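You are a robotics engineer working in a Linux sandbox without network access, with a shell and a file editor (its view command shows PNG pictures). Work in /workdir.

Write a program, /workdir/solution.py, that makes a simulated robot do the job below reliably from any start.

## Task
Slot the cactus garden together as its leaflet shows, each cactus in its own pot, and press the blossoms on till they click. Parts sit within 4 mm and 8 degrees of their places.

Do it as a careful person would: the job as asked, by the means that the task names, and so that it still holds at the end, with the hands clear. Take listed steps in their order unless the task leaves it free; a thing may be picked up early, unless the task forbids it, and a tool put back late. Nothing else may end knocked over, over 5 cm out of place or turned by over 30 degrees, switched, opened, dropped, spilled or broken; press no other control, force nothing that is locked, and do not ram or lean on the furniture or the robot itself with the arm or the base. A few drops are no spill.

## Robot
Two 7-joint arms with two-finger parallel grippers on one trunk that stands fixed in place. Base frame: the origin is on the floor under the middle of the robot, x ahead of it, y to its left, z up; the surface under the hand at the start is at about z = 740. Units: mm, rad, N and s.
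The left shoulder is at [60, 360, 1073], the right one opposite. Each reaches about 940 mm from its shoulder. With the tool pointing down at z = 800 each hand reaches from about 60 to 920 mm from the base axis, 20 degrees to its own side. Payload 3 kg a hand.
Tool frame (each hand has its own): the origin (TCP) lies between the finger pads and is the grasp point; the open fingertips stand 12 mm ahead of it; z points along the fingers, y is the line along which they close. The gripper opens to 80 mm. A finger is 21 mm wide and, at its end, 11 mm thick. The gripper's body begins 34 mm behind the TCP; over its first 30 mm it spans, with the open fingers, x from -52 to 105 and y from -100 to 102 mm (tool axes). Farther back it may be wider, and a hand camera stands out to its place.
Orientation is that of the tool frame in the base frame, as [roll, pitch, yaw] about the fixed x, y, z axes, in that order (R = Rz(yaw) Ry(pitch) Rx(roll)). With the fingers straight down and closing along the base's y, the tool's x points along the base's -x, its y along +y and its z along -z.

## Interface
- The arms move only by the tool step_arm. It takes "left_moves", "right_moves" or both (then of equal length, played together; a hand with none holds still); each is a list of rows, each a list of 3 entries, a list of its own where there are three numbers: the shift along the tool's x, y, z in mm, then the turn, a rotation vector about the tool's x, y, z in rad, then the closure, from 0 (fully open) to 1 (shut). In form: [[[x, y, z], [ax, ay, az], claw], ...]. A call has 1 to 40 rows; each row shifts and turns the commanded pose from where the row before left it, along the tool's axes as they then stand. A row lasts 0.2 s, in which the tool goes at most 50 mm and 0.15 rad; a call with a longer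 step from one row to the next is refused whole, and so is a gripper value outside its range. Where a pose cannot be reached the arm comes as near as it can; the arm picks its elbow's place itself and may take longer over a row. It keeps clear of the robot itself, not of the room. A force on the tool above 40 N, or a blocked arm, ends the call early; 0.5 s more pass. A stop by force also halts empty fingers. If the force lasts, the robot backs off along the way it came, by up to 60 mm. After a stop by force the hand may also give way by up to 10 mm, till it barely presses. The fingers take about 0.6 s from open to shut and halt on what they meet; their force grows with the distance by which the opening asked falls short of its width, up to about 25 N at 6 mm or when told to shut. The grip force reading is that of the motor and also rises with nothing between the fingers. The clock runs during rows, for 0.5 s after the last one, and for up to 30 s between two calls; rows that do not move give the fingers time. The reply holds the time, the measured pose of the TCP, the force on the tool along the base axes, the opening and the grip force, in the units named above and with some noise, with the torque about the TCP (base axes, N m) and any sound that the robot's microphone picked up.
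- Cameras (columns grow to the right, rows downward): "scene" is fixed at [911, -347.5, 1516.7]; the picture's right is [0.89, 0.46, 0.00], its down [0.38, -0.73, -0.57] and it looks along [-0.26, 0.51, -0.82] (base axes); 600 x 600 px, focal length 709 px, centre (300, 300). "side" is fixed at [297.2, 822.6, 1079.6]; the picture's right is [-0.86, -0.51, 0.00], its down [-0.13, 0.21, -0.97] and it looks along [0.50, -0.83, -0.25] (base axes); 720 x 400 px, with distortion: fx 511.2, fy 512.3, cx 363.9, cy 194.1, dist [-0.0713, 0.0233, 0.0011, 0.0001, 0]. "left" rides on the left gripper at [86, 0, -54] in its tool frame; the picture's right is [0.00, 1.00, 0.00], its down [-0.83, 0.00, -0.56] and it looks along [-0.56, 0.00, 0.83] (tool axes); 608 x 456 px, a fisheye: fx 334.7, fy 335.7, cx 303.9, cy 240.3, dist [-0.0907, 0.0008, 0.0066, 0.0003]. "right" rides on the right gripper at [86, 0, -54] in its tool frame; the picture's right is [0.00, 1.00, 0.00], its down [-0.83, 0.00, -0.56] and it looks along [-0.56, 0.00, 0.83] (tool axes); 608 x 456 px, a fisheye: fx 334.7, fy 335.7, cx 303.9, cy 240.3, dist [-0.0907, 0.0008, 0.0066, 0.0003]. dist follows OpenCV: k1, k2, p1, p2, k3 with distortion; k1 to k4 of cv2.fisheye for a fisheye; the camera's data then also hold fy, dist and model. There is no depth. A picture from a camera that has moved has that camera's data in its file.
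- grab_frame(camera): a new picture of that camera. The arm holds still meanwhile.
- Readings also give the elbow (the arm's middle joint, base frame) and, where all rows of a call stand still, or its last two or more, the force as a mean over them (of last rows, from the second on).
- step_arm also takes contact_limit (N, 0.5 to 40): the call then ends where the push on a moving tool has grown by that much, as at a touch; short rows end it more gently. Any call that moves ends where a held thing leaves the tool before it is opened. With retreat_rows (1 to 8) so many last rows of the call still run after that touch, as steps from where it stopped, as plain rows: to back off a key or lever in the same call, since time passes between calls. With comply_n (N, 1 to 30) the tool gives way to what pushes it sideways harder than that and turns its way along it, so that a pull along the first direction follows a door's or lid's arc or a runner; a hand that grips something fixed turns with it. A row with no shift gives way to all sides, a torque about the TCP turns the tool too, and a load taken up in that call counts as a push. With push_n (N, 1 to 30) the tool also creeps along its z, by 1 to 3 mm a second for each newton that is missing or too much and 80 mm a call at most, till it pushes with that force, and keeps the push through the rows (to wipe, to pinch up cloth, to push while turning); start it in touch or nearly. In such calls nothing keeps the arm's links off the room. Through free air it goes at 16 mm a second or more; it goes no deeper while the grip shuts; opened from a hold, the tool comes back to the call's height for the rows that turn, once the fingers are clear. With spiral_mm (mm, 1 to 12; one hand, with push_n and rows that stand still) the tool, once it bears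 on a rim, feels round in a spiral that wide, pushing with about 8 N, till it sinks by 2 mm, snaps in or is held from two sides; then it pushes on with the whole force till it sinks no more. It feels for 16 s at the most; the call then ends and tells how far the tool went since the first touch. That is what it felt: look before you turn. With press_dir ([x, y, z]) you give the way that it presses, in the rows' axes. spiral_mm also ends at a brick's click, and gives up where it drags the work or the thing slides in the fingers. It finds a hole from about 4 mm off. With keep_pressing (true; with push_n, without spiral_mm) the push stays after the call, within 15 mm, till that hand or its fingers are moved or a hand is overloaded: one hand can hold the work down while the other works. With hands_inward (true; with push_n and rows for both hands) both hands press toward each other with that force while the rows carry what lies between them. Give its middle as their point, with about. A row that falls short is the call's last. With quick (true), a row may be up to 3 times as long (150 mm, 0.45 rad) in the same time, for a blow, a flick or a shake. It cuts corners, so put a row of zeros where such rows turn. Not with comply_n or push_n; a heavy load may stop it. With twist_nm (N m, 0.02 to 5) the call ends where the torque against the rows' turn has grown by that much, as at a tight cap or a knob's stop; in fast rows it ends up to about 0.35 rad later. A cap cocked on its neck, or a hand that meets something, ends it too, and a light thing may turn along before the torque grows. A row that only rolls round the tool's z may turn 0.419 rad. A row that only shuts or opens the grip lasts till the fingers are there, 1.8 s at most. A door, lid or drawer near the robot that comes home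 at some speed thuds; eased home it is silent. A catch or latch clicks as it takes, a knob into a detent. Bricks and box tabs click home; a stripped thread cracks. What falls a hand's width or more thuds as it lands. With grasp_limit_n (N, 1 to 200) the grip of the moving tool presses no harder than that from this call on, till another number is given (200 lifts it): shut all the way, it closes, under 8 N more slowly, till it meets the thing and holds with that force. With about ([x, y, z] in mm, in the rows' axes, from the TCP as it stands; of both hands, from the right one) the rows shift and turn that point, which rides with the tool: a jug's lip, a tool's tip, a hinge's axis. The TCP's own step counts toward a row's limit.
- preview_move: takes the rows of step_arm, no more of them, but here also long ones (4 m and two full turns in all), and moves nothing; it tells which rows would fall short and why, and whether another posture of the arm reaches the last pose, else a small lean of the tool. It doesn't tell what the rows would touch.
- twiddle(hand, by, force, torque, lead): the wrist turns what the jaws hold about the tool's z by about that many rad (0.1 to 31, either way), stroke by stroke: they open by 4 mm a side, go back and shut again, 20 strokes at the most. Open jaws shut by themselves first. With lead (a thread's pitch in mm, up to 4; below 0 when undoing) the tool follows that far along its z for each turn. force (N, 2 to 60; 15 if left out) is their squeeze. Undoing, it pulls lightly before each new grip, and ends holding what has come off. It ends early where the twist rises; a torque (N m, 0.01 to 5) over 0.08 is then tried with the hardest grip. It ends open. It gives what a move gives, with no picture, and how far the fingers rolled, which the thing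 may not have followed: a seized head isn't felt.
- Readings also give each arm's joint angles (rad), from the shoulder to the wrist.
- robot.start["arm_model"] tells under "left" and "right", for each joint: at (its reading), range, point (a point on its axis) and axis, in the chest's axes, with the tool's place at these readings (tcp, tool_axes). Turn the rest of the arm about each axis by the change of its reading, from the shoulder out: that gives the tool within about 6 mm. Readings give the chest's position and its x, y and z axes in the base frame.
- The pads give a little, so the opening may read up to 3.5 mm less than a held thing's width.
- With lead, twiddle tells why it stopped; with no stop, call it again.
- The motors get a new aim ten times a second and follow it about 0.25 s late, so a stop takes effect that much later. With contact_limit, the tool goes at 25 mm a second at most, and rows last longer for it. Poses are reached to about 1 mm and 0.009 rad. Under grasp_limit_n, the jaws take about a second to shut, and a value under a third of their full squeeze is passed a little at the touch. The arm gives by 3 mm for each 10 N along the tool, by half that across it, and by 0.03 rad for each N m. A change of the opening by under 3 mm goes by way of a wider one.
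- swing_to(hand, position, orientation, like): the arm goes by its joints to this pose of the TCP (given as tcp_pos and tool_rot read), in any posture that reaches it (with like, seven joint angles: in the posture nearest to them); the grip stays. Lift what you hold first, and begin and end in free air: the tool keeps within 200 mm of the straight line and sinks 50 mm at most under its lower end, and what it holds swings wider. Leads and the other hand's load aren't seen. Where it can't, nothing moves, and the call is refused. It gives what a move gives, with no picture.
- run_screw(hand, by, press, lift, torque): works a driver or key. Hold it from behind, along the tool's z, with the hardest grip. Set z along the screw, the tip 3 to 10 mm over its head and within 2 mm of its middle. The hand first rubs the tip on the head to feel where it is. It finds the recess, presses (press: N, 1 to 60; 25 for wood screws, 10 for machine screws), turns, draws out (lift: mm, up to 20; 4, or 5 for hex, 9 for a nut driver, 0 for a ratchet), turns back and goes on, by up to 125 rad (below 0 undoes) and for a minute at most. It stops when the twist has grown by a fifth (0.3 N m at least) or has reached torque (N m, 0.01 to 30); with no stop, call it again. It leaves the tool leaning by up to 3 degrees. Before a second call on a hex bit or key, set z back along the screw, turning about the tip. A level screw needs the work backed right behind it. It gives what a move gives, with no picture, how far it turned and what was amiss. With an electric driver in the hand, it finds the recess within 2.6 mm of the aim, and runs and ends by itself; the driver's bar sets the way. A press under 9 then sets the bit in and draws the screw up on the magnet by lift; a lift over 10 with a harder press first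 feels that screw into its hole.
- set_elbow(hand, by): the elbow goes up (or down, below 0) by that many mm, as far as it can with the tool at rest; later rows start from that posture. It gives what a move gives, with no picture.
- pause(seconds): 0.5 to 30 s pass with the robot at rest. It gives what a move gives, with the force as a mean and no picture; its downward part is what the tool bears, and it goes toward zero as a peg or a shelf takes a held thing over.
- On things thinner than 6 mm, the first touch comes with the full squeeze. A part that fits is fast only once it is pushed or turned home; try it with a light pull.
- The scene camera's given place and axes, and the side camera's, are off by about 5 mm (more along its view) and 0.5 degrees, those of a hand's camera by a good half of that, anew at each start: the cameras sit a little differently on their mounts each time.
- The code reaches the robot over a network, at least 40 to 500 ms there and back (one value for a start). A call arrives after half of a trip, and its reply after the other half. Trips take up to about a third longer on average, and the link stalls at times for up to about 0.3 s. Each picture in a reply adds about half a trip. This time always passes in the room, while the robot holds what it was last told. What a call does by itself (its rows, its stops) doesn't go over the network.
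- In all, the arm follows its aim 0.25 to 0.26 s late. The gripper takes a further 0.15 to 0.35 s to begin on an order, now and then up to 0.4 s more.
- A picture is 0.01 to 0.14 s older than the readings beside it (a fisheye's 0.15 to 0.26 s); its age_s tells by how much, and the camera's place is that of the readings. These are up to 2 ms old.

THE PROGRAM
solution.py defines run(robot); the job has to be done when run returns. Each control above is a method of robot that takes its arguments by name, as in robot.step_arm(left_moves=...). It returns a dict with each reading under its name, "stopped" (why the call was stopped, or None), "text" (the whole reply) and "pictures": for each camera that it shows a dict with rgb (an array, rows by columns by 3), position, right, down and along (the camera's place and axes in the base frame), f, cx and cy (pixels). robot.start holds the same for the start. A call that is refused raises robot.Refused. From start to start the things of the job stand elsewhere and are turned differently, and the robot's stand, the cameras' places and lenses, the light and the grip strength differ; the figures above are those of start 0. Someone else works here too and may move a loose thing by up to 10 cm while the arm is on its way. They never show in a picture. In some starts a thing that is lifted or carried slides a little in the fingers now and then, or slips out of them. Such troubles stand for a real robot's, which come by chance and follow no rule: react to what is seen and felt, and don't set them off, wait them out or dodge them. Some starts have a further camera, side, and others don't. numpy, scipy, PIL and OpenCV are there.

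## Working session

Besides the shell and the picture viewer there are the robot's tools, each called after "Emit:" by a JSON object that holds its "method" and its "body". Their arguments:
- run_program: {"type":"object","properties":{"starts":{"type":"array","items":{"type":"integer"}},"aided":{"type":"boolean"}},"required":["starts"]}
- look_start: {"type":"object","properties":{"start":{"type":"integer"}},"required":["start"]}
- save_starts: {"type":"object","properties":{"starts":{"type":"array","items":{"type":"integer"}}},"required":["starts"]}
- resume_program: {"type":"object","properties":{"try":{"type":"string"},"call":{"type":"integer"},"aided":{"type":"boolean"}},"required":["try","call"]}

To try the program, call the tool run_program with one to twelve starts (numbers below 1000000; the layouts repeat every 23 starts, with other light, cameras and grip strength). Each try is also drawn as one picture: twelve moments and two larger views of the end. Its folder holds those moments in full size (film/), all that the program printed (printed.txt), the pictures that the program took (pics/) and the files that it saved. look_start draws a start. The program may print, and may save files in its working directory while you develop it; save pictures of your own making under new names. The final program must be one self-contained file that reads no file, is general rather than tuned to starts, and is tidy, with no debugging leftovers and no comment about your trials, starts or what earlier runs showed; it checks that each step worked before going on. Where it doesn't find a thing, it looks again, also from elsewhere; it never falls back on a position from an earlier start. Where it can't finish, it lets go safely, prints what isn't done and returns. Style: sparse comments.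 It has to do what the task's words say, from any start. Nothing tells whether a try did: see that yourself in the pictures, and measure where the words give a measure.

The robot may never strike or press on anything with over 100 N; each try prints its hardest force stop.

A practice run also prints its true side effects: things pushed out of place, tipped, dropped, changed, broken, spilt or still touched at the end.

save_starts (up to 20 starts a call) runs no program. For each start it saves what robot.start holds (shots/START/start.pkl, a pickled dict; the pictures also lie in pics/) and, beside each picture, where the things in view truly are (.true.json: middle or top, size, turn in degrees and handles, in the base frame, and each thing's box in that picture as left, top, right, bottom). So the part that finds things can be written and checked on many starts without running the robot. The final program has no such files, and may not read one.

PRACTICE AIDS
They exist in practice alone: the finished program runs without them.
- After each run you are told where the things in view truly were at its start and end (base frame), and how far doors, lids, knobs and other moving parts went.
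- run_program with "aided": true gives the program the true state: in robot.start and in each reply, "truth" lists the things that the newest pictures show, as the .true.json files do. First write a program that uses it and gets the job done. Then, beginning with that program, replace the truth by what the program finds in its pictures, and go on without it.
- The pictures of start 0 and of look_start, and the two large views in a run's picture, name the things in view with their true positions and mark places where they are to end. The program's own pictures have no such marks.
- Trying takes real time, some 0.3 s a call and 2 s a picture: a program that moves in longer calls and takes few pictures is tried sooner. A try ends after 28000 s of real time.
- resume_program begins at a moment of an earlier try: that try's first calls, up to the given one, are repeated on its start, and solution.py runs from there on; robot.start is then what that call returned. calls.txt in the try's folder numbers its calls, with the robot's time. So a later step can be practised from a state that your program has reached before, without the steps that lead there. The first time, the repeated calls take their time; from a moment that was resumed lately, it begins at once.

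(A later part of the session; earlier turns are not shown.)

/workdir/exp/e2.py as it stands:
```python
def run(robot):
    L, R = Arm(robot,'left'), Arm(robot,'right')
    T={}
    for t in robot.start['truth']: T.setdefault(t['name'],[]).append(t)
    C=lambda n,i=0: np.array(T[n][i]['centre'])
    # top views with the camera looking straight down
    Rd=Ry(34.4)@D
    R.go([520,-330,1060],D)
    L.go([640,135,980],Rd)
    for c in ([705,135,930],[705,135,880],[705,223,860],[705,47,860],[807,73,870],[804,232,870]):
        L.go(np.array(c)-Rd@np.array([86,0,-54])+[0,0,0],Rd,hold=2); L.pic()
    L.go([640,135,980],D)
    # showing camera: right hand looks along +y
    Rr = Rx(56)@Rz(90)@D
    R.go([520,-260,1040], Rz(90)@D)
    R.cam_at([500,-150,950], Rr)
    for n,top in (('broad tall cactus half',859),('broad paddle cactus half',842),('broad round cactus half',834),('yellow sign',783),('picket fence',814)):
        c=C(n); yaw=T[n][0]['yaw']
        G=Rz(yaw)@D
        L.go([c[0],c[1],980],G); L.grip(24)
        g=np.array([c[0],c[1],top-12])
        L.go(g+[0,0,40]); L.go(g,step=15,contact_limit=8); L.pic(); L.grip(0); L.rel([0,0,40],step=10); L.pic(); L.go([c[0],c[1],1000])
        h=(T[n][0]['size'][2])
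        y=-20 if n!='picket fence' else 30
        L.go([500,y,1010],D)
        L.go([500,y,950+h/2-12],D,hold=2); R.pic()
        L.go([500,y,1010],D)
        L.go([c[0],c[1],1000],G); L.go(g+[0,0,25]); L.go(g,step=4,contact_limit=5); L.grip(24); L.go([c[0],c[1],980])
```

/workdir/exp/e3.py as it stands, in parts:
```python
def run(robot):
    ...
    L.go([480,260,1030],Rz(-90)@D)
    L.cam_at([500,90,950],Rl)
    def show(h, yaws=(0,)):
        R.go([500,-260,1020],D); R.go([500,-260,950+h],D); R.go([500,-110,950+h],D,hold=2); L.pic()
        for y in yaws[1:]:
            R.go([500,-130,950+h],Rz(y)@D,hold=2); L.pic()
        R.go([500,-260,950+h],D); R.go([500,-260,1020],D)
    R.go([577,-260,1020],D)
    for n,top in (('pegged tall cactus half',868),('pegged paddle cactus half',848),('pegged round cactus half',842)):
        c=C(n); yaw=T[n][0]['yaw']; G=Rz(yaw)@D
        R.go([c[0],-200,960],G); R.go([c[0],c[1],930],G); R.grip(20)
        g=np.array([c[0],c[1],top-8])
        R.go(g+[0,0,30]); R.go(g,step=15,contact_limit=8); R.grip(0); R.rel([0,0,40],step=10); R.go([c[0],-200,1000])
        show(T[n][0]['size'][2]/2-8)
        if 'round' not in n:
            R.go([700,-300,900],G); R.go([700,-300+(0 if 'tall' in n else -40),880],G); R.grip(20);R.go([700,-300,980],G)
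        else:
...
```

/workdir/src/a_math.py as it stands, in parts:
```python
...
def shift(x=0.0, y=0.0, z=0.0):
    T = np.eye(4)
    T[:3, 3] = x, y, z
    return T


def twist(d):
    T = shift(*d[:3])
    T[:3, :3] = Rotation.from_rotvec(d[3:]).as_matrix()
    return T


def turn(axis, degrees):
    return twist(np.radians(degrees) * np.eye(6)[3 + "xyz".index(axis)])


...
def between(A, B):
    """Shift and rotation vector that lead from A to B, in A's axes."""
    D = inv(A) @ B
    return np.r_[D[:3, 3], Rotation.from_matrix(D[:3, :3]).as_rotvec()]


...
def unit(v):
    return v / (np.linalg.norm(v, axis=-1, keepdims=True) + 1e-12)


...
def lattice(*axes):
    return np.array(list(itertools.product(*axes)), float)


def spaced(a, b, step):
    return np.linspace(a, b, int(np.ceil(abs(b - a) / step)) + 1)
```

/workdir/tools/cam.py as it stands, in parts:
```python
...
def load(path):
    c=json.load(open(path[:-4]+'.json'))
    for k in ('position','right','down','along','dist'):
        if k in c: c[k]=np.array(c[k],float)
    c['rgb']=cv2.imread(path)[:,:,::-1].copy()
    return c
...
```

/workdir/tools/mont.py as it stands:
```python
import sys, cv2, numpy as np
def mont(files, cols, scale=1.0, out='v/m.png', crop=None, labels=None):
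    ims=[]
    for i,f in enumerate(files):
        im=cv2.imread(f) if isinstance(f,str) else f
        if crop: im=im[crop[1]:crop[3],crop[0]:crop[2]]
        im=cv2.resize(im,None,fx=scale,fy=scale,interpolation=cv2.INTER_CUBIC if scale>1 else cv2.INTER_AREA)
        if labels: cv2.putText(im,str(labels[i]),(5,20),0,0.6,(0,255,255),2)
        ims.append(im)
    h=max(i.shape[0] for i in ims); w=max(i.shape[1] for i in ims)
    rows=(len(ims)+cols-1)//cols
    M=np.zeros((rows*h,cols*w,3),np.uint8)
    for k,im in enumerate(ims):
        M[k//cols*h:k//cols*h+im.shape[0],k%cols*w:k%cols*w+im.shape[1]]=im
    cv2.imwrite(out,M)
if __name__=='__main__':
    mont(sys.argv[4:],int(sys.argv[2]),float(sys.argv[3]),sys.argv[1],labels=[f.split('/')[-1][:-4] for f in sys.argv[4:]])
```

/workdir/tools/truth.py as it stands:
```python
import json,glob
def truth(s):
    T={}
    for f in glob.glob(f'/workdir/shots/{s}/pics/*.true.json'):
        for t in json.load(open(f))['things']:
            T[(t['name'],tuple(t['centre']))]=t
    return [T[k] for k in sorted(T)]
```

```bash
cd /workdir && cat > src/b_shapes.py <<'EOF'
# ---------------------------------------------------------------- what the things look like

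# log(R/G), log(B/G), least and greatest brightness against the table's
COLOURS = {
    "board": (0.33, -0.37, 0.25, 1.1), "pine": (0.15, -0.25, 0.45, 1.5),
    "soil": (0.24, -0.18, 0.2, 0.75), "white": (0.02, -0.02, 0.7, 2.8),
    "paper": (0.04, -0.04, 1.05, 2.8), "pink": (0.66, 0.16, 0.3, 1.4),
    "orange": (0.48, -0.29, 0.2, 1.1), "cream": (0.06, -0.09, 0.4, 2.0),
    "blue": (-0.28, 0.31, 0.2, 1.2), "round": (-0.25, -0.74, 0.25, 1.3),
    "paddle": (-0.66, -0.13, 0.2, 1.2), "tall": (-0.61, -0.42, 0.15, 1.0),
    "yellow": (0.13, -0.60, 0.3, 1.8), "tan": (0.20, -0.35, 0.35, 1.8),
    "cut": (0.27, -0.22, 0.1, 0.75), "hole": None, "any": None,
}
COLOUR = {name: i for i, name in enumerate(COLOURS)}
X, Y, Z = np.eye(3)
PLY = 5.0

# half outlines (across, up) of the flat parts, from the middle of the foot
OUTLINES = {
    "broad tall": [
        (0, 0), (18, 0), (20, 3), (20, 24), (14, 30), (14, 55), (30, 55), (35.3, 57.2),
        (37.5, 62.5), (37.5, 89.5), (35.3, 94.8), (30, 97), (24.7, 94.8), (22.5, 89.5), (22.5, 71),
        (14, 71), (14, 101), (12.1, 108), (7.5, 113), (2.9, 115), (2.9, 59), (0, 59)],
    "broad paddle": [
        (0, 0), (18, 0), (20, 3), (20, 24), (14, 31), (19, 39), (22, 49), (23, 60), (22, 72),
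        (29, 75), (35, 82), (38, 91), (36, 96), (31, 97.5), (23, 95), (15.5, 87), (10, 93),
        (2.9, 96), (2.9, 49), (0, 49)],
    "broad round": [
        (0, 0), (18, 0), (20, 3), (20, 24), (13.5, 31.5), (22.5, 37), (30.3, 45), (34, 53), (35, 60),
        (34, 67), (30.3, 75), (22.5, 83), (13.4, 87.7), (2.9, 90), (2.9, 45.5), (0, 45.5)],
    "pegged tall": [
        (0, 58.5), (2.9, 58.5), (2.9, 2), (4.5, 0), (12, 0), (14, 3), (14, 24), (13.7, 70), (27, 70),
        (31.6, 71.9), (33.5, 76.5), (33.5, 95.5), (31.6, 100), (27, 102), (22.4, 100), (20.5, 95.5),
        (20.5, 83), (13.7, 83), (13.7, 101), (12, 108), (7.5, 113), (2.75, 115), (2.75, 122),
        (1.5, 124), (0, 124)],
    "pegged paddle": [
        (0, 49), (2.9, 49), (2.9, 2), (4.5, 0), (12, 0), (14, 3), (14, 24), (12, 30.5), (17, 39),
        (20, 49), (20.5, 59), (27, 60), (33, 65), (36, 72), (33.5, 76.5), (28, 77.5), (19, 74.5),
        (15, 85), (9, 92), (2.75, 95), (2.75, 102), (1.5, 104), (0, 104)],
    "pegged round": [
        (0, 46), (2.9, 46), (2.9, 2), (4.5, 0), (12, 0), (14, 3), (14, 24), (12, 31), (20, 36.5),
        (26.8, 44.5), (30, 52), (31, 59.5), (30, 67), (26.8, 74.5), (20, 82.5), (12, 87.2),
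        (2.75, 89.4), (2.75, 96), (1.5, 98), (0, 98)],
    "sign": [
        (0, 0), (18, 0), (20, 2), (20, 10), (31, 10), (33, 12), (33, 29), (31, 31), (0, 31)],
    "fence": [(0, 0), (98, 0), (100, 2), (100, 10), (123, 10)] + [
        p for c in range(115, -1, -23)
        for p in ((c + 8, 58), (c, 68), (c - 8, 58), (c - 8, 36), (c - 15, 36)) if p[0] >= 0],
}


class Shape:
    """Edges, coloured surface samples and solid boxes of a rigid thing, in its own frame."""

    def __init__(self, boxes, step=2.5):
        self.boxes, self.step, self.mask = np.array(boxes, float), step, None
        self.edges = np.zeros((0, 14))  # point, tangent, normals and colours left and right
        self.skin = np.zeros((0, 8))    # point, normal, colour, weight
        self.hull = np.vstack([
            lattice(*[spaced(a, b, 2 * step) for a, b in zip(*box)]) for box in self.boxes])

    def line(self, a, b, left, right, colours):
        n = max(1, round(np.linalg.norm(b - a) / self.step))
        points = a + (np.arange(n)[:, None] + 0.5) / n * (b - a)
        rest = np.r_[unit(b - a), unit(left), unit(right), [COLOUR[c] for c in colours]]
        self.edges = np.vstack([self.edges, np.c_[points, np.tile(rest, (n, 1))]])

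    def rim(self, corners, normal, face, side):
        """A closed border with the face on its left."""
        for a, b in zip(corners, np.roll(corners, -1, 0)):
            if np.linalg.norm(b - a) > 1e-6:
                colour = face((a + b) / 2) if callable(face) else face
                self.line(a, b, normal, np.cross(b - a, normal), (colour, side))

    def paint(self, points, normal, colour, weight=1.0):
        rest = np.r_[normal, COLOUR[colour], weight / len(points)]
        self.skin = np.vstack([self.skin, np.c_[points, np.tile(rest, (len(points), 1))]])

    def covers(self, points):
        cells = np.rint((points[..., 1:] + (130, 10)) * 4).astype(int)
        return self.mask[cells[..., 1].clip(0, 559), cells[..., 0].clip(0, 1039)]


def rectangle(dx, dy, z, x=0.0, y=0.0):
    return np.array([(1, -1, 0), (1, 1, 0), (-1, 1, 0), (-1, -1, 0)]) * (dx / 2, dy / 2, 0) + (x, y, z)


def border(corners, step):
    return np.vstack([np.linspace(a, b, int(np.linalg.norm(b - a) / step) + 1, endpoint=False)
                      for a, b in zip(corners, np.roll(corners, -1, 0))])


def plate_shape(name, colour, tab):
    half = np.array(OUTLINES[name], float)
    outline = np.vstack([half, half[::-1] * (-1, 1)])
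    width, height = half.max(0)
    s = Shape([[(-PLY / 2, -width, 0), (PLY / 2, width, height)]], 4.0 if width > 60 else 2.0)
    image = np.zeros((560, 1040), np.uint8)
    cv2.fillPoly(image, [np.rint((outline + (130, 10)) * 4).astype(np.int32)], 1)
    depth = (cv2.distanceTransform(image, cv2.DIST_L2, 3)
             - cv2.distanceTransform(1 - image, cv2.DIST_L2, 3)) / 4
    s.mask = depth
    s.hull = s.hull[s.covers(s.hull) > -1]
    pitch = max(4.0, np.sqrt(width * height) / 8)
    grid = lattice([0], np.arange(-width - 8, width + 9, pitch), np.arange(tab + 3, height + 9, pitch))
    inside = s.covers(grid)
    for sign in (1, -1):
        corners = np.c_[np.full(len(outline), sign * PLY / 2), outline * (sign, 1)]
        s.rim(corners, sign * X, lambda p: colour if p[2] > tab else "tan", "cut")
        foot = half[np.abs(half[:, 1] - tab) < 0.1, 0].min() - 1
        start = 4.0 if name.startswith("pegged") else 0.0
        for a, b in ((-foot, -start), (start, foot)):
            s.line(np.array([sign * PLY / 2, sign * a, tab]), np.array([sign * PLY / 2, sign * b, tab]),
                   sign * X, sign * X, (colour, "tan"))
        s.paint(grid[inside > 1.5] + sign * X * PLY / 2, sign * X, colour)
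        s.paint(grid[(inside < -4) & (inside > -10)] + sign * X * PLY / 2, sign * X, colour, -0.6)
    s.hull = np.vstack([s.hull, s.edges[::2, :3]])
    return s


POT = (45.0, 53.0, 32.0)
POT_FOOT = (39.0, 48.0)


def pot_shape(colour):
    dx, dy, h = POT
    s = Shape([[(-dx / 2, -dy / 2, h - 5), (dx / 2, dy / 2, h)],
               [(-POT_FOOT[0] / 2, -POT_FOOT[1] / 2, 0), (POT_FOOT[0] / 2, POT_FOOT[1] / 2, h)]])
    top, band, foot = rectangle(dx, dy, h), rectangle(dx, dy, h - 5), rectangle(*POT_FOOT, 0)
    s.rim(top, Z, colour, colour)
    s.rim(foot[::-1], -Z, "any", colour)
    soil = rectangle(dx - 4, dy - 4, h)
    normals = [X, Y, -X, -Y]
    for i in range(4):
        j = (i + 1) % 4
        s.line(soil[i], soil[j], Z, Z, ("soil", colour))
        s.line(foot[j], band[j], normals[i], normals[j], (colour, colour))
        wall = [top[i] + f * (top[j] - top[i]) - normals[i] * d / 12 - d * Z
                for f in (0.15, 0.38, 0.62, 0.85) for d in (4, 13, 22)]
        s.paint(np.array(wall), normals[i], colour, 0.7)
    s.paint(lattice([-16, -9, 9, 16], [-20, -10, 10, 20], [h]), Z, "soil")
    s.paint(border(rectangle(dx + 14, dy + 14, h), 12), Z, "soil", -0.7)
    return s


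BOARD = (110.0, 270.0, 16.0)
POCKETS = {"blue": 88.0, "orange": 0.0, "cream": -88.0}
SLOT_OFFSET = 44.0


def board_shape():
    dx, dy, h = BOARD
    s = Shape([[(-dx / 2, -dy / 2, 0), (dx / 2, dy / 2, h)]], 4.0)
    s.rim(rectangle(dx, dy, h), Z, "board", "any")
    holes = [rectangle(41, 50.5, h, 0, y) for y in POCKETS.values()]
    for hole in holes + [rectangle(5.8, 201, h, SLOT_OFFSET), rectangle(5.8, 41, h, -SLOT_OFFSET)]:
        s.rim(hole[::-1], Z, "board", "hole")
    s.paint(border(rectangle(dx - 10, dy - 12, h), 22), Z, "board")
    s.paint(border(rectangle(dx + 30, dy + 30, h), 28), Z, "board", -0.8)
    return s


def blossom_shape():
    s = Shape([[(-9, -9, 0), (9, 9, 14)], [(-11, -12.5, 6), (11, 12.5, 13)]], 1.5)
    a = np.radians(np.arange(0, 360, 10))
    ring = np.c_[np.sin(-a), np.cos(a), 0 * a]
    s.rim(ring * (10.3 + 2.4 * np.abs(np.cos(3 * a)))[:, None] + 13 * Z, Z, "pink", "pink")
    for a, b in zip(ring[::2] * 4, np.roll(ring[::2] * 4, -1, 0)):
        s.line(a + 14 * Z, b + 14 * Z, Z, Z, ("yellow", "pink"))
    s.paint(ring[::4] * 7.5 + 13 * Z, Z, "pink")
    s.paint(ring[::4] * 21 + 13 * Z, Z, "pink", -0.6)
    return s


def leaflet_shape():
    """The sheet's face is z = 0, its lower edge y; it rises along x."""
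    s = Shape([[(0, -210, -4), (306, 210, 0)]], 8.0)
    s.rim(rectangle(306, 420, 0, 153), Z, "paper", "any")
    s.paint(border(rectangle(296, 410, 0, 153), 30), Z, "paper")
    s.paint(border(rectangle(336, 450, 0, 153), 30), Z, "paper", -0.6)
    return s


def hand_boxes(opening):
    boxes = [[(-24, -102, -48), (24, 102, -34)], [(-31, -102, -105), (31, 102, -48)],
             [(-52, -17, -82), (-30, 17, -45)], [(70, -22, -84), (110, 22, -48)],
             [(30, -9, -98), (78, 9, -66)], [(-48, -48, -270), (48, 48, -105)]]
    for side, (thick, back, front) in itertools.product((1, -1), ((14, -2, 12), (20, -12, -2), (27, -34, -12))):
        a, b = sorted((side * opening / 2, side * (opening / 2 + thick)))
        boxes.append([(-10.5, a, back), (10.5, b, front)])
    return np.array(boxes, float)


EOF
cat > src/c_vision.py <<'EOF'
# ---------------------------------------------------------------- finding things in pictures


def spread(mm, degrees):
    return np.r_[np.ones(3) * mm, np.radians(np.ones(3) * degrees)]


class Link:
    """An uncertain pose: the estimate, and the prior's mean and deviation along its own axes."""

    def __init__(self, pose, sigma):
        self.set(pose, sigma)

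    def set(self, pose, sigma=None):
        self.pose, self.mean = pose.copy(), pose.copy()
        if sigma is not None:
            self.sigma = sigma


def compose(chain):
    T = np.eye(4)
    for link in chain:
        T = T @ link.pose
    return T


class Thing:
    def __init__(self, name, shape, pose=None, sunk=0.0):
        self.name, self.shape, self.sunk = name, shape, sunk
        self.link = Link(np.eye(4) if pose is None else pose, spread(3, 3))
        self.carrier = []

    @property
    def chain(self):
        return self.carrier + [self.link]

    @property
    def pose(self):
        return compose(self.chain)


def white_point(rgb):
    """Chroma and brightness of the grey things that fill most of a picture."""
    pixels = rgb[::3, ::3].reshape(-1, 3).astype(float)
    pixels = pixels[(pixels.min(1) > 50) & (pixels.max(1) < 245)]
    logs = np.log(pixels + 4)
    chroma, centre = logs[:, (0, 2)] - logs[:, 1:2], np.zeros(2)
    for radius in np.repeat([0.25, 0.15, 0.1, 0.07, 0.05], 4):
        near = np.linalg.norm(chroma - centre, axis=1) < radius
        centre = chroma[near].mean(0)
    return centre, np.median(pixels[near].mean(1))


class Picture:
    def __init__(self, data, chain, white, hands):
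        self.chain, self.hands, self.data = chain, hands, data
        self.rgb = cv2.GaussianBlur(data["rgb"].astype(np.float32), (0, 0), 0.6)
        logs = np.log(self.rgb + 4)
        self.chroma = logs[..., (0, 2)] - logs[..., 1:2] - white[0].astype(np.float32)
        self.light = np.log((self.rgb.max(2) + self.rgb.mean(2) + 2) / (2 * np.float32(white[1])))
        self.maps = {}

    @property
    def pose(self):
        return compose(self.chain)

    def likeness(self, colour):
        if colour not in self.maps:
            red, blue, dim, bright = list(COLOURS.values())[colour]
            centre = np.float32([red, blue])
            size = np.linalg.norm(centre)
            off = self.chroma - centre
            along = off @ unit(centre)
            across = (off ** 2).sum(2) - along ** 2
            along = np.where(along > 0, along / (0.06 + 0.5 * size), along / (0.05 + 0.25 * size))
            beyond = np.maximum(0, np.maximum(np.log(dim) - self.light, self.light - np.log(bright)))
            cost = along ** 2 + across / (0.05 + 0.13 * size) ** 2 + (beyond / 0.15) ** 2
            self.maps[colour] = np.exp(-cost / 2).astype(np.float32)
        return self.maps[colour]

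    def project(self, points):
        """Pixels of points in the camera's frame, and which of them are in the picture."""
        d, (k1, k2, k3, k4) = self.data, self.data["dist"]
        r = np.hypot(points[..., 0], points[..., 1]) + 1e-9
        angle = np.arctan2(r, points[..., 2])
        a = np.minimum(angle, 1.4) ** 2
        scale = angle * (1 + a * (k1 + a * (k2 + a * (k3 + a * k4)))) / r
        uv = points[..., :2] * scale[..., None] * (d["f"], d["fy"]) + (d["cx"], d["cy"])
        size = np.array(self.rgb.shape[1::-1])
        return uv, (angle < 1.02) & np.all((uv > 4) & (uv < size - 5), -1)

    def hidden(self, points, things, own=None):
        """Which world points lie behind a hand or one of the things."""
        eye = self.pose[:3, 3]
        blocked = np.zeros(len(points), bool)
        solids = [(pose, boxes, None) for pose, boxes in self.hands]
        for pose, boxes, thing in solids + [(t.pose, t.shape.boxes, t) for t in things]:
            flat = thing is not None and thing.shape.mask is not None
            if thing is own and thing is not None and not flat:
                continue
            back = inv(pose)
            start, rays = act(back, points), act(back, eye) - act(back, points)
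            margin = 1.5 if thing is None else 0.0
            with np.errstate(divide="ignore", invalid="ignore"):
                cuts = (boxes[:, :, None] + np.array([-margin, margin])[:, None, None] - start) / rays
            near, far = cuts.min(1).max(-1), cuts.max(1).min(-1)
            near = np.maximum(near, 0.6 / np.linalg.norm(rays, axis=1))
            hit = ((near < far) & (far < 1)).any(0)
            if flat and hit.any():
                along = np.linspace(near[0, hit], far[0, hit], 12)[..., None]
                hit[hit] = (thing.shape.covers(start[hit] + along * rays[hit])
                            > (0.5 if thing is own else -0.7)).any(0)
            blocked |= hit
        return blocked


def sample(image, uv):
    uv = uv.astype(np.float32)
    return cv2.remap(image, uv[..., 0], uv[..., 1], cv2.INTER_LINEAR, borderMode=cv2.BORDER_REPLICATE)


def colour_match(pictures, shape, poses):
    """How well the pictures show the shape's colours, for each of many poses."""
    total, count = np.zeros(len(poses)), np.zeros(len(poses))
    skin = shape.skin
    for picture in pictures:
        local = inv(picture.pose) @ poses
        turned = local[:, :3, :3].transpose(0, 2, 1)
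        points = skin[:, :3] @ turned + local[:, None, :3, 3]
        facing = -((skin[:, 3:6] @ turned) * unit(points)).sum(-1)
        uv, seen = picture.project(points)
        cells = np.where(seen[..., None], np.rint(uv), 0).astype(int)
        weight = (seen & picture.clear[cells[..., 1], cells[..., 0]]) * np.clip(3 * facing - 0.3, 0, 1) * skin[:, 7]
        for colour in np.unique(skin[:, 6]):
            of = skin[:, 6] == colour
            total += (picture.likeness(int(colour))[cells[:, of, 1], cells[:, of, 0]] * weight[:, of]).sum(1)
        count += weight.clip(0).sum(1)
    return total / (count + 0.3)


class Sighting:
    """A thing's predicted edges in one picture, and the picture's edges beside each of them."""

    def __init__(self, picture, thing, scene, reach):
        self.picture, self.thing = picture, thing
        edges = thing.shape.edges[thing.shape.edges[:, 2] >= thing.sunk - 1e-6]
        camera = picture.pose
        local = inv(camera) @ thing.pose
        points = act(local, edges[:, :3])
        facing = -(edges[:, 6:12].reshape(-1, 2, 3) @ local[:3, :3].T * unit(points)[:, None]).sum(-1)
        uv, seen = picture.project(points)
        slope = np.stack([picture.project(points + 0.01 * e)[0] - uv for e in np.eye(3)], -1) / 0.01
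        tangent = np.einsum("nij,nj->ni", slope, edges[:, 3:6] @ local[:3, :3].T)
        length = np.linalg.norm(tangent, axis=1)
        hole = edges[:, 13] == COLOUR["hole"]
        seen &= (np.where(hole, facing[:, 0], facing.max(1)) > 0.08) & (length > 0.4)
        seen[seen] = ~picture.hidden(act(camera, points[seen]), scene, thing)
        self.count = seen.sum()
        if not self.count:
            return
        self.edges, self.uv, facing, hole = edges[seen], uv[seen], facing[seen], hole[seen]
        tangent = unit(tangent[seen])
        self.normal = tangent[:, ::-1] * (1, -1)
        self.points = act(camera, points[seen])
        self.gradient = np.einsum("ni,nij->nj", self.normal, slope[seen]) @ camera[:3, :3].T
        self.weight = np.minimum(1, length[seen] * thing.shape.step / 4)

        offsets = np.arange(-reach - 2, reach + 2.1, 0.5)
        line = self.uv[:, None] + offsets[:, None] * self.normal[:, None]
        profile = sum(sample(picture.rgb, line + k * tangent[:, None]) for k in (-1, 0, 1)) / 3
        change = (profile[:, 4:-2] - profile[:, 2:-4]) / (profile[:, 3:-3].mean(2, keepdims=True) + 25)
        contrast = np.linalg.norm(change, axis=2)
        before, here, after = contrast[:, :-2], contrast[:, 1:-1], contrast[:, 2:]
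        self.offsets = offsets[4:-4]
        self.found = self.offsets + 0.25 * (after - before) / np.maximum(2 * here - before - after, 1e-6)
        cue, cues = np.zeros(here.shape), np.zeros((self.count, 1))
        for side, part in ((0, slice(7, -1)), (1, slice(1, -7))):
            for colour in np.unique(self.edges[:, 12 + side]).astype(int):
                of = (self.edges[:, 12 + side] == colour) & (facing[:, side] > 0.15)
                if colour < COLOUR["hole"] and of.any():
                    cue[of] += sample(picture.likeness(colour), line[of][:, part])
                    cues[of] += 1
        cue = np.where(cues > 0, cue / np.maximum(cues, 1), 0.5)
        darker = np.where(hole[:, None] & (change[:, 1:-1].sum(2) < 0), 0.05, 1)
        peak = (here >= before) & (here > after)
        self.merit = peak * here ** 2 / (here ** 2 + 0.07 ** 2) * (0.25 + 0.75 * cue) * darker

    def jacobian(self, link):
        J = np.zeros((self.count, 6))
        for sign, chain in ((1, self.thing.chain), (-1, self.picture.chain)):
            if link in chain:
                frame = compose(chain[:chain.index(link) + 1])
                g = self.gradient @ frame[:3, :3]
                J += sign * np.c_[g, np.cross(act(inv(frame), self.points), g)]
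        return J

    def match(self, expected, tolerance):
        value = self.merit * np.exp(-0.5 * np.minimum(((self.found - expected[:, None]) / tolerance) ** 2, 60))
        best = np.arange(self.count), value.argmax(1)
        return np.where(value[best] > 0, self.found[best], expected), value[best]


def sightings(pictures, things, scene, reach):
    found = [Sighting(p, t, scene, reach) for p in pictures for t in things]
    return [s for s in found if s.count >= 4]


def align(pictures, things, scene, link, sigma, reach=14):
    """Coarse search for one link's pose, within about twice sigma."""
    seen = sightings(pictures, things, scene, reach)
    if not seen:
        return
    J = np.vstack([s.jacobian(link) for s in seen])
    merit = np.vstack([s.merit * s.weight[:, None] for s in seen]).astype(np.float32)
    keep = slice(None, None, len(J) // 500 + 1)
    J, merit = J[keep], merit[keep]
    rng = np.random.default_rng(0)
    tries = rng.normal(size=(3000, 6)) * sigma
    tries[0] = 0
    for blur, stride in ((3.5, 0.3), (2.5, 0.15), (2.0, 0.07), (1.5, 0.0)):
        kernel = np.exp(-0.5 * (np.arange(-8, 9) / blur) ** 2)
        padded = np.pad(merit, ((0, 0), (9, 9)))
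        table = np.max([np.roll(padded, k - 8, 1) * w for k, w in enumerate(kernel)], 0)
        cells = np.rint((tries @ J.T + reach) * 2 + 9).clip(0, table.shape[1] - 1).astype(int)
        score = table[np.arange(len(J)), cells].mean(1) - 0.002 * ((tries / sigma) ** 2).sum(1)
        best = tries[np.argsort(-score)[:30]]
        tries = np.vstack([best, np.repeat(best, 40, 0) + rng.normal(size=(1200, 6)) * sigma * stride])
    link.pose = link.pose @ twist(best[0])


def refine(pictures, things, scene, links, reaches=(5, 3, 2)):
    """Least-squares fit of the links to the pictures' edges; returns their remaining deviations."""
    stiffness = np.concatenate([link.sigma for link in links]) ** -2.0
    H = np.diag(stiffness)
    for reach in reaches:
        seen = sightings(pictures, things, scene, reach)
        rows = [np.hstack([s.jacobian(link) for link in links]) for s in seen]
        prior = np.concatenate([between(link.pose, link.mean) for link in links])
        step = np.zeros(len(prior))
        for tolerance in np.geomspace(reach / 2, max(0.7, reach / 4), 4):
            H, b = np.diag(stiffness), stiffness * prior
            for s, J in zip(seen, rows):
                found, value = s.match(J @ step, tolerance)
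                weighted = J.T * (s.weight * value)
                H += weighted @ J
                b = b + weighted @ found
            step = np.linalg.solve(H, b)
        for link, d in zip(links, step.reshape(-1, 6)):
            link.pose = link.pose @ twist(d)
    return np.sqrt(np.diag(np.linalg.inv(H))).reshape(-1, 6)


def agreement(pictures, thing, scene):
    """The share of the thing's visible edges that the pictures bear out, and how much is visible."""
    seen = sightings(pictures, [thing], scene, 2)
    amount = sum(s.weight.sum() for s in seen)
    return sum(s.weight @ s.match(np.zeros(s.count), 1.0)[1] for s in seen) / (amount + 5), amount


EOF
cat > tools/dev.py <<'EOF'
import sys, json, glob, pickle, time
sys.path.insert(0,'/workdir/tools')
import numpy as np, cv2
np.set_printoptions(precision=2, suppress=True, linewidth=200)
for f in sorted(glob.glob('/workdir/src/*.py')):
    exec(compile(open(f).read(), f, 'exec'))
from mont import mont
import cam as camtool
from truth import truth
def cam_pose(d):
    T=np.eye(4); T[:3,:4]=np.column_stack([d['right'],d['down'],d['along'],d['position']])
    u,_,v=np.linalg.svd(T[:3,:3]); T[:3,:3]=u@v
    return T
def overlay(pic, things, scene, scale=3, crop=None, gain=1.5, reach=3):
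    im=np.clip(pic.data['rgb'][:,:,::-1].astype(np.float32)*gain,0,255).astype(np.uint8)
    im=cv2.resize(im,None,fx=scale,fy=scale,interpolation=cv2.INTER_CUBIC)
    alluv=[]
    for s in sightings([pic],things,scene,reach):
        f,v=s.match(np.zeros(s.count),1.0)
        alluv.append(s.uv)
        for uv,val in zip(s.uv,v):
            c=(0,255,0) if val>0.35 else (0,255,255) if val>0.12 else (0,0,255)
            cv2.circle(im,tuple(np.rint(((uv+0.5)*scale-0.5)*16).astype(int)),16 if scale>1.5 else 8,c,-1,cv2.LINE_AA,4)
    if crop=='auto' and alluv:
        a=np.vstack(alluv); crop=(max(0,int(a[:,0].min())-15),max(0,int(a[:,1].min())-15),int(a[:,0].max())+15,int(a[:,1].max())+15)
    if crop and crop!='auto': im=im[int(crop[1]*scale):int(crop[3]*scale),int(crop[0]*scale):int(crop[2]*scale)]
    return im
EOF
cat > /tmp/t1.py <<'EOF'
exec(open('/workdir/tools/dev.py').read())
MOUNT=np.eye(4); MOUNT[:3,:4]=np.column_stack([[0,1,0],[-0.8252,0,-0.5649],[-0.5649,0,0.8252],[86,0,-54]])
wl=white_point(camtool.load('runs/006_start0/pics/000_left.png')['rgb']); wr=white_point(camtool.load('runs/006_start0/pics/000_right.png')['rgb'])
print(wl,wr)
cases=[('006_start0/pics/036_right','broad tall','tall',24,-20),('006_start0/pics/058_right','broad paddle','paddle',24,-20),('006_start0/pics/080_right','broad round','round',24,-20),
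('008_start0/pics/020_left','pegged tall','tall',24,-110),('008_start0/pics/042_left','pegged paddle','paddle',24,-110),('008_start0/pics/064_left','pegged round','round',24,-110),
('006_start0/pics/102_right','sign','yellow',10,-20),('006_start0/pics/123_right','fence','white',10,30)]
ims=[]
for f,name,col,tab,y in cases:
    d=camtool.load('runs/'+f+'.png'); C=cam_pose(d)
    sh=plate_shape(name,col,tab); h=sh.boxes[0,1,2]
    th=Thing(name,sh,shift(500,y,950-h/2)@turn('z',90))
    hand=shift(500,y,950+h/2-(8 if 'peg' in name else 12))@turn('y',180)
    pic=Picture(d,[Link(C,spread(.5,.2))],wl if 'left' in f else wr,[(C@inv(MOUNT),hand_boxes(80)),(hand,hand_boxes(5))])
    t=time.time()
    th.link.sigma=np.r_[10,10,10,.1,.02,.02]
    align([pic],[th],[th],th.link,np.r_[3,4,4,.03,.01,.01],reach=24)
    sd=refine([pic],[th],[th],[th.link])
    print(name,between(th.link.mean,th.link.pose)*[1,1,1,57,57,57],sd[0]*[1,1,1,57,57,57],agreement([pic],th,[th]),time.time()-t)
    ims.append(overlay(pic,[th],[th],2.5,'auto'))
    pickle.dump((f,th.pose),open('/tmp/pose_%s.pkl'%name.replace(' ','_'),'wb'))
mont(ims[:6],3,1,'v/a.png'); mont(ims[6:],1,1,'v/b.png')
EOF
python3 /tmp/t1.py
```

```text
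(array([ 0.04, -0.05]), np.float64(99.66666666666667)) (array([ 0.01, -0.03]), np.float64(93.66666666666667))
broad tall [ 4.   -9.52  4.26 -0.54 -1.56  0.01] [0.7  0.22 0.14 0.18 0.72 0.97] (np.float64(0.26102920680440256), np.float64(264.76058004950585)) 0.06655693054199219
broad paddle [ 7.96 -8.71  5.88 -1.24  0.89  0.3 ] [0.76 0.13 0.1  0.13 0.6  0.67] (np.float64(0.6182386477422358), np.float64(186.7287161016065)) 0.039925575256347656
broad round [  3.92  -6.16 -12.34  -0.45  -0.48  -0.25] [0.65 0.16 0.12 0.17 0.68 0.76] (np.float64(0.6478825903316395), np.float64(174.167019608489)) 0.031051158905029297
pegged tall [-5.44  1.27 -1.21 -0.23  0.09  0.04] [0.94 0.15 0.12 0.12 0.71 0.93] (np.float64(0.6243062246060058), np.float64(211.65479467460733)) 0.04594540596008301
pegged paddle [-5.    2.82 -0.58 -0.16  0.21 -0.15] [0.98 0.16 0.12 0.17 0.88 0.99] (np.float64(0.6187760301692681), np.float64(152.81373858747787)) 0.03357338905334473
pegged round [ -2.59   3.91 -12.47   0.08  -0.04   0.01] [0.98 0.21 0.13 0.26 0.95 1.11] (np.float64(0.5515821500290901), np.float64(144.52725668038437)) 0.029566526412963867
sign [-0.62  1.18 -7.17  0.08 -0.02 -0.04] [2.52 1.   0.28 0.79 1.14 1.13] (np.float64(0.0579905191237899), np.float64(96.45295557202748)) 0.022194862365722656
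fence [ 4.25 -1.07 -1.27  0.71  0.61 -0.79] [0.54 0.13 0.08 0.07 0.64 0.18] (np.float64(0.524715656375959), np.float64(395.0)) 0.07665038108825684
```

View /workdir/v/a.png

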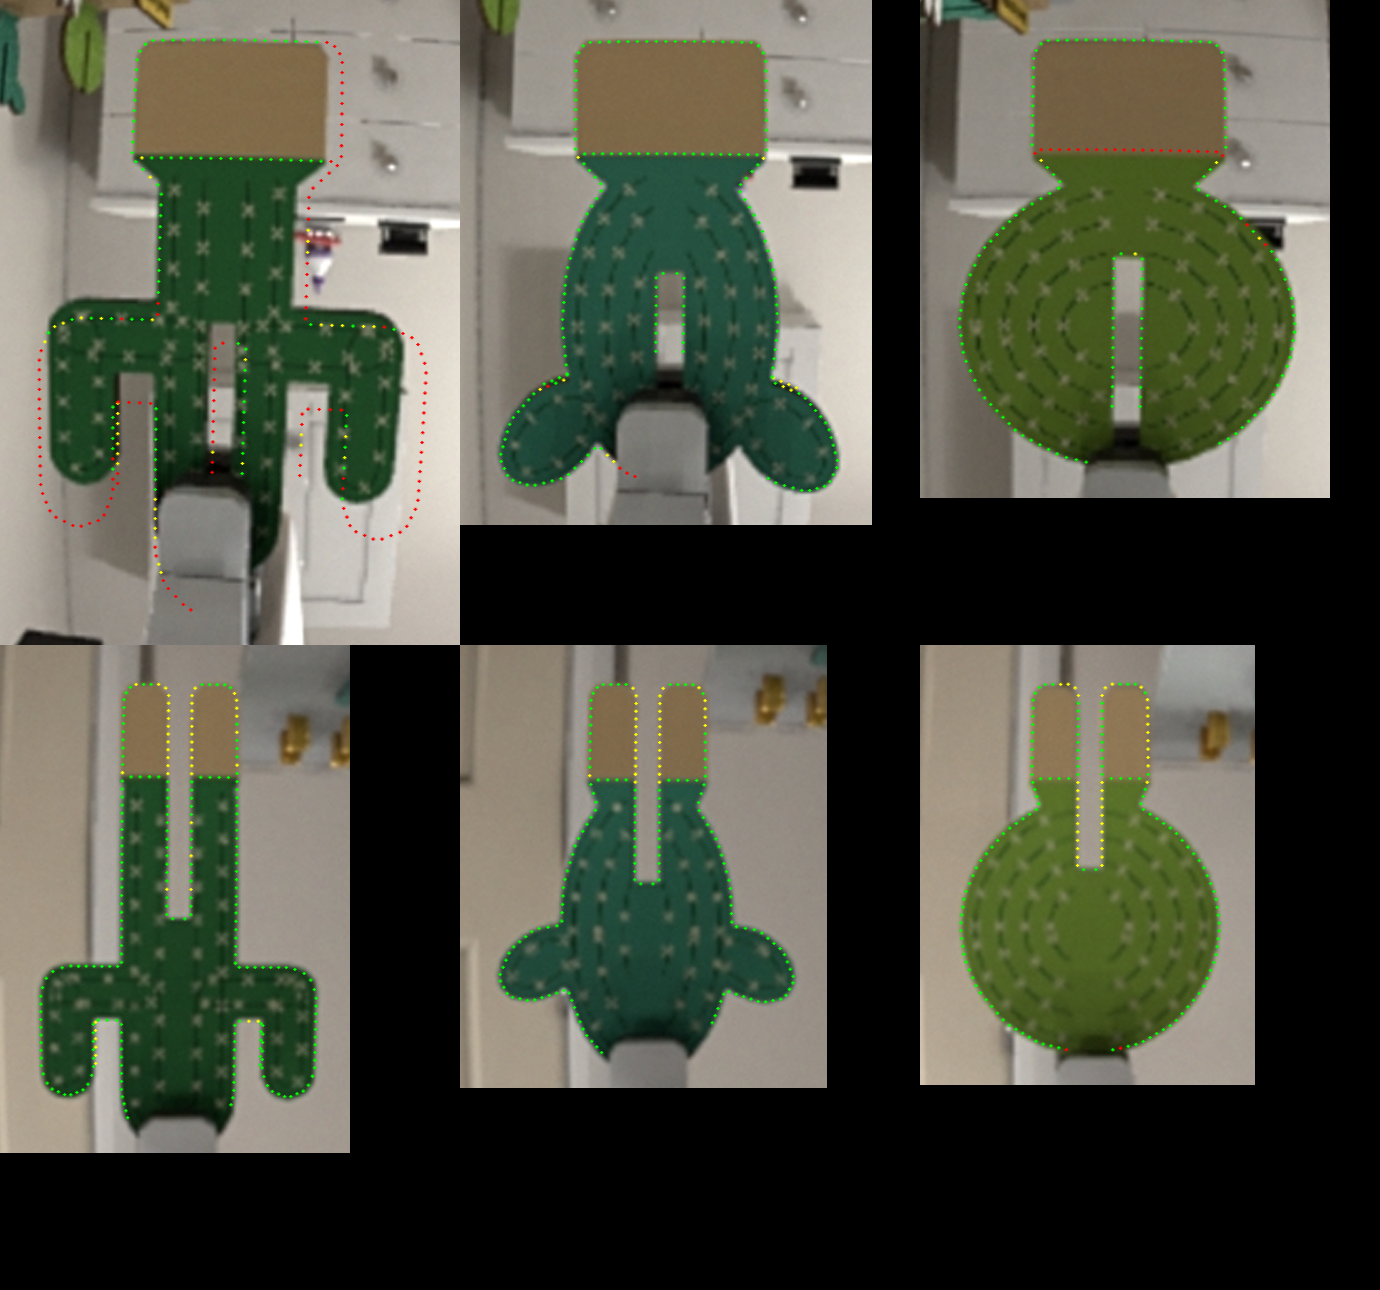

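```bash
cd /workdir; sed -n 38,60p runs/008_start0/printed.txt | cut -c1-200; echo; sed -n 55,72p runs/006_start0/printed.txt | cut -c1-200
```

```text
go right t 56.5 p [ 729.7 -200.6  960.9] err [-0.3 -0.6  0.9] rerr [-2.56 -1.09 -1.32] f [0.1 0.  0.8] tq [0.02, 0.03, -0.01] w 19.6 0.1  [] 
go right t 58.3 p [730.4 -38.9 931.9] err [ 0.4 -1.9  1.9] rerr [-2.56 -1.09 -1.32] f [0.2 1.3 0.4] tq [-0.01, 0.0, 0.0] w 19.6 0.1  [] 
grip right t 59.8 p [731.2 -36.9 930.8] err [1.2 0.1 0.8] rerr [-2.56 -1.09 -1.32] f [-0.3  0.1  0.4] tq [0.01, -0.03, 0.04] w 19.6 0.1  [] 
go right t 61.6 p [732.6 -35.2 865.1] err [2.6 1.8 1.1] rerr [-3.49 -3.12 -1.32] f [ 0.1 -0.2  1.1] tq [-0.05, -0.05, -0.02] w 19.6 0.0  [] 
go right t 63.9 p [730.6 -37.7 845.1] err [ 0.6 -0.7 11.1] rerr [-1.45 -4.05 -0.32] f [-0.4  0.3 -0.2] tq [0.03, -0.02, 0.01] w 19.6 0.0  ['right hand out of reach, approached as far as the arm can: r
grip right t 65.1 p [730.7 -37.8 845.1] err [ 0.1 -0.1  0. ] rerr [0. 0. 0.] f [ 0.5  0.1 -1.4] tq [0.02, -0.01, -0.01] w 4.9 25.0  [] 
go right t 66.6 p [731.2 -37.7 885.7] err [0.6 0.  0.6] rerr [-1.07  1.96 -1.  ] f [-0.3  0.3  0.4] tq [0.02, 0.01, 0.02] w 4.9 24.5  [] 
go right t 68.2 p [ 729.2 -199.1  998.9] err [-0.8  0.9 -1.1] rerr [-0.14  4.   -0.  ] f [ 0.4  0.4 -0.1] tq [-0.06, -0.02, 0.01] w 4.9 25.1  [] 
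go right t 70.0 p [ 500.5 -260.2 1018.7] err [ 0.5 -0.2 -1.3] rerr [ 5.6  -1.99  4.6 ] f [-0.2  0.2 -0.1] tq [0.03, -0.01, -0.01] w 4.9 25.0  [] 
go right t 70.8 p [ 499.7 -259.5  990.1] err [-0.3  0.5 -0.9] rerr [ 3.6   3.99 -4.6 ] f [-0.2 -0.4  0.3] tq [0.01, 0.01, 0.0] w 4.9 25.1  [] 
go right t 72.6 p [ 499.6 -108.7  991.2] err [-0.4  1.3  0.2] rerr [ 3.6  4.  -2.6] f [-0.9 -0.8 -0.3] tq [-0.02, 0.0, -0.01] w 4.9 24.5  [] 
go right t 74.0 p [ 499.6 -258.6  990.3] err [-0.4  1.4 -0.7] rerr [ 3.6  4.  -2.6] f [-0.5  0.7  0.2] tq [-0.01, -0.02, 0.01] w 4.9 24.4  [] 
go right t 74.8 p [ 500.  -260.2 1019.1] err [ 0.  -0.2 -0.9] rerr [ 1.6  4.  -2.6] f [ 0.1  0.3 -0.2] tq [0.01, -0.01, 0.0] w 4.9 25.3  [] 
go right t 76.6 p [ 698.1 -298.1  899.4] err [-1.9  1.9 -0.6] rerr [-0.54  3.98 -1.31] f [-0.2 -0.6  1.1] tq [-0.04, -0.04, 0.0] w 4.9 24.7  [] 
go right t 77.6 p [ 639.4 -300.   878.6] err [-0.6  0.  -1.4] rerr [-1.69  2.94 -1.31] f [ 0.1 -0.1 -0.3] tq [0.04, -0.01, -0.01] w 4.9 24.9  [] 
grip right t 79.1 p [ 639.8 -298.5  879. ] err [-0.2  1.5 -1. ] rerr [ 0.3   3.01 -1.31] f [-0.1 -0.3 -0.2] tq [0.02, 0.02, 0.01] w 19.7 0.0  [] 
go right t 80.3 p [ 701.  -299.7  977.6] err [ 1.   0.3 -2.4] rerr [ 3.46  4.12 -2.32] f [-0.8  0.9 -0.6] tq [0.01, 0.02, -0.03] w 19.7 0.0  [] 
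go right t 82.4 p [621.2 -81.8 899.8] err [ 1.2  1.2 -0.2] rerr [-3.59  5.   -1.58] f [-1.   0.   0.1] tq [0.0, -0.04, 0.01] w 19.7 0.1  [] 
grip right t 83.6 p [621.4 -82.3 900.1] err [1.4 0.7 0.1] rerr [-1.59  5.   -1.59] f [ 0.  -0.1 -0.1] tq [0.03, 0.01, -0.02] w 44.7 0.0  [] 
go right t 84.8 p [ 691.  -131.2  829.8] err [ 1.   1.8 -0.2] rerr [ 1.59  3.   -0.6 ] f [0.  0.3 0.1] tq [-0.02, -0.01, -0.02] w 44.7 0.2  [] 
go right t 86.0 p [620.6 -81.3 830.1] err [0.6 1.7 0.1] rerr [-0.59  0.   -1.59] f [0.3 0.1 0.5] tq [0.02, -0.01, -0.02] w 44.7 0.0  [] 
go right t 88.7 p [619.2 -82.5 775.8] err [-0.8  0.5 -0.2] rerr [ 6.59 -0.01 -1.59] f [ 0.3 -1.8  1.9] tq [0.19, 0.01, 0.01] w 44.7 0.1  [] 
grip right t 90.4 p [619.4 -82.6 775.5] err [-0.6  0.4 -0.5] rerr [ 4.59  1.   -1.59] f [0.3 0.1 0.4] tq [-0.01, -0.01, -0.01] w 23.9 24.9  [] 

grip left t 92.8 p [638.4 369.8 854.9] err [-1.2  1.2 -0.3] rerr [0. 0. 0.] f [-0.1  0.5  0.1] tq [-0.02, -0.01, 0.0] w 23.3 0.1 None ['stops so far: 2, the hardest at 57 N'] 
go left t 94.2 p [637.7 365.3 979.8] err [-0.3 -1.7 -0.2] rerr [0. 0. 0.] f [ 1.2  1.1 -0.3] tq [-0.04, 0.03, -0.02] w 23.3 0.0 None ['stops so far: 2, the hardest at 57 N'] 
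go left t 95.3 p [589.4 358.4 981. ] err [-0.6  0.4  1. ] rerr [ 1.95 -5.34 -1.33] f [-0.1 -0.3  0. ] tq [0.0, -0.02, -0.02] w 23.3 0.1 None ['stops so far: 2, the hardest at 57 N'] 
grip left t 96.1 p [589.8 358.5 980.7] err [-0.2  0.5  0.7] rerr [ 1.61 -3.37 -1.33] f [-0.6  0.3 -0.2] tq [-0.04, -0.01, 0.0] w 23.3 0.0 None ['stops so far: 2, the hardest at 57 N'] 
go left t 97.6 p [594.4 356.6 823.9] err [ 4.4 -1.4 12.9] rerr [  4.52 -48.55   0.77] f [ 0.6  1.4 24.2] tq [0.11, -1.16, 0.08] w 23.3 0.1 None ['stops so far: 2, the hardest at 57 N'] 
go left t 98.7 p [597.3 357.2 822.4] err [ 7.3 -0.8 51.4] rerr [  7.92 -73.34   1.85] f [0.5 0.  1. ] tq [0.03, -0.07, -0.02] w 23.3 0.2 stopped in row 1 (left hand): the force on the tool changed by 
grip left t 100.2 p [597.2 357.1 822.7] err [-0.1 -0.1  0.3] rerr [-5.51  8.16 -1.06] f [-0.2 -0.4  3.9] tq [0.04, -0.15, -0.02] w 0.0 19.8 None ['stops so far: 2, the hardest at 57 N'] 
go left t 101.8 p [597.1 359.3 861.4] err [-0.2  2.1 -1. ] rerr [-6.04 11.11 -0.08] f [-0.3 -0.2 -0.2] tq [-0.04, 0.0, -0.03] w 0.0 20.1 None ['stops so far: 2, the hardest at 57 N'] 
go left t 103.3 p [ 592.5  359.7 1000.7] err [2.5 1.7 0.7] rerr [-6.04 11.11 -0.08] f [ 1.1  0.2 -0.8] tq [-0.04, 0.04, 0.01] w 0.0 19.6 None ['stops so far: 2, the hardest at 57 N'] 
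go left t 106.0 p [ 504.4  -13.1 1009.6] err [ 4.4  6.9 -0.4] rerr [-18.59  12.    -0.3 ] f [-1.6 15.2 -0.5] tq [-0.98, -0.1, -0.25] w 0.0 19.7 None ['stops so far: 2, the hardest at 57 N'] 
go left t 107.2 p [507.  -16.4 980.1] err [ 7.   3.6 26.6] rerr [-96.57  -6.31   6.3 ] f [-0.1  0.2  0.5] tq [-0.03, -0.01, 0.01] w 1.1 0.0 stopped in row 3 (left hand): the force on the tool passed i
go left t 108.1 p [ 501.7  -19.3 1009.9] err [ 1.7  0.7 -0.1] rerr [11.59  0.99 -1.6 ] f [0.  3.1 1.1] tq [-0.18, -0.01, -0.13] w 0.0 0.1 None ['stops so far: 3, the hardest at 57 N'] 
go left t 110.8 p [ 591.   359.4 1004.5] err [1.  1.4 4.5] rerr [16.21  0.19 -4.35] f [-0.1 -0.4  1.2] tq [0.04, -0.02, 0.0] w 0.0 0.0 None ['stops so far: 3, the hardest at 57 N'] 
go left t 112.7 p [593.8 360.5 825.5] err [ 3.8  2.5 29.5] rerr [19.56 -7.33 -2.42] f [0.  0.6 3.4] tq [0.0, -0.21, 0.01] w 0.0 0.1 stopped in row 6 (left hand): the force on the tool passed its limit
go left t 113.8 p [593.9 360.2 825. ] err [ 3.9  2.2 54. ] rerr [-0.76 -7.24  2.88] f [ 0.2 -0.4  0.8] tq [0.04, -0.04, 0.01] w 0.0 0.1 stopped in row 2 (left hand): the force on the tool changed by a
grip left t 115.0 p [593.7 360.1 826.1] err [-0.2 -0.1  1.1] rerr [ 0.87 12.34 -1.79] f [ 0.1 -0.4  1.6] tq [0.03, -0.03, -0.02] w 24.0 0.2 None ['stops so far: 4, the hardest at 57 N'] 
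go left t 116.3 p [591.4 359.5 980.3] err [1.4 1.5 0.3] rerr [ 0.7  13.32 -1.77] f [ 0.4 -0.5  0.4] tq [-0.02, 0.0, 0.01] w 24.0 0.1 None ['stops so far: 4, the hardest at 57 N'] 
go left t 118.1 p [619.2 134.9 980.4] err [3.2 0.9 0.4] rerr [-2.01 13.59  2.19] f [-0.9  0.1 -0.3] tq [0.0, -0.02, -0.01] w 24.0 0.0 None ['stops so far: 4, the hardest at 57 N'] 
```

```bash
cd /workdir; grep -h -o "out of reach.*" runs/*/printed.txt | cut -c1-260 | sort | uniq -c; sed -n 1,4p runs/008_start0/printed.txt | cut -c1-200; python3 -c "
import pickle
s=pickle.load(open('shots/0/start.pkl','rb'))
import json
print(json.dumps(s['arm_model']['left']))
print(s['left_joint angles'], s['left_elbow'])"
```

```text
      1 out of reach, approached as far as the arm can: row 1 (row 1: the arm is stretched; short by 19.0 mm and 0.0 rad)'] 
      1 out of reach, approached as far as the arm can: row 1 (row 1: the arm is stretched; short by 33.0 mm and 0.0 rad)'] 
      1 out of reach, approached as far as the arm can: row 1 (row 1: the arm is stretched; short by 35.0 mm and 0.0 rad)'] 
      2 out of reach, approached as far as the arm can: row 1 (row 1: the arm is stretched; short by 36.0 mm and 0.0 rad)'] 
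      1 out of reach, approached as far as the arm can: row 3 (row 3: the arm is stretched; short by 28.0 mm and 0.0 rad)
      1 out of reach, approached as far as the arm can: row 3 (row 3: the arm would meet the other arm; short by 10.0 mm and 0.0 rad)'] 
      1 out of reach, approached as far as the arm can: row 4 (row 4: the arm is stretched; short by 33.0 mm and 0.0 rad)'] 
      1 out of reach, approached as far as the arm can: row 4 (row 4: the arm would meet the other arm; short by 17.0 mm and 0.0 rad)'] 
      1 out of reach, approached as far as the arm can: row 5 (row 5: the arm would meet the other arm; short by 4.0 mm and 0.0 rad)'] 
go left t 3.2 p [ 480.2  259.2 1029.6] err [ 0.2 -0.8 -0.4] rerr [ 4.    2.59 -3.79] f [-0.2  0.2  0. ] tq [0.02, 0.0, 0.01] w 80.1 0.1  [] 
go left t 5.8 p [499.   -4.9 990.3] err [-1.   -1.76 -0.15] rerr [-1.6   2.59 -3.59] f [-0.5  0.2 -0.8] tq [-0.01, 0.01, -0.01] w 80.1 0.0  [] 
go right t 7.0 p [ 576.8 -258.5 1020.2] err [-0.2  1.5  0.2] rerr [1.59 2.   1.59] f [ 0.2 -0.4 -0.1] tq [-0.03, 0.01, -0.01] w 80.0 0.0  [] 
go right t 8.7 p [ 734.8 -198.4  960. ] err [1.8 1.6 0. ] rerr [-2.49 -3.09  0.68] f [0.  0.8 0.4] tq [0.0, -0.03, -0.01] w 80.0 0.1  [] Traceback (most recent call last):
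  File "<string>", line 5, in <module>
    print(json.dumps(s['arm_model']['left']))
                     ~^^^^^^^^^^^^^
KeyError: 'arm_model'
```

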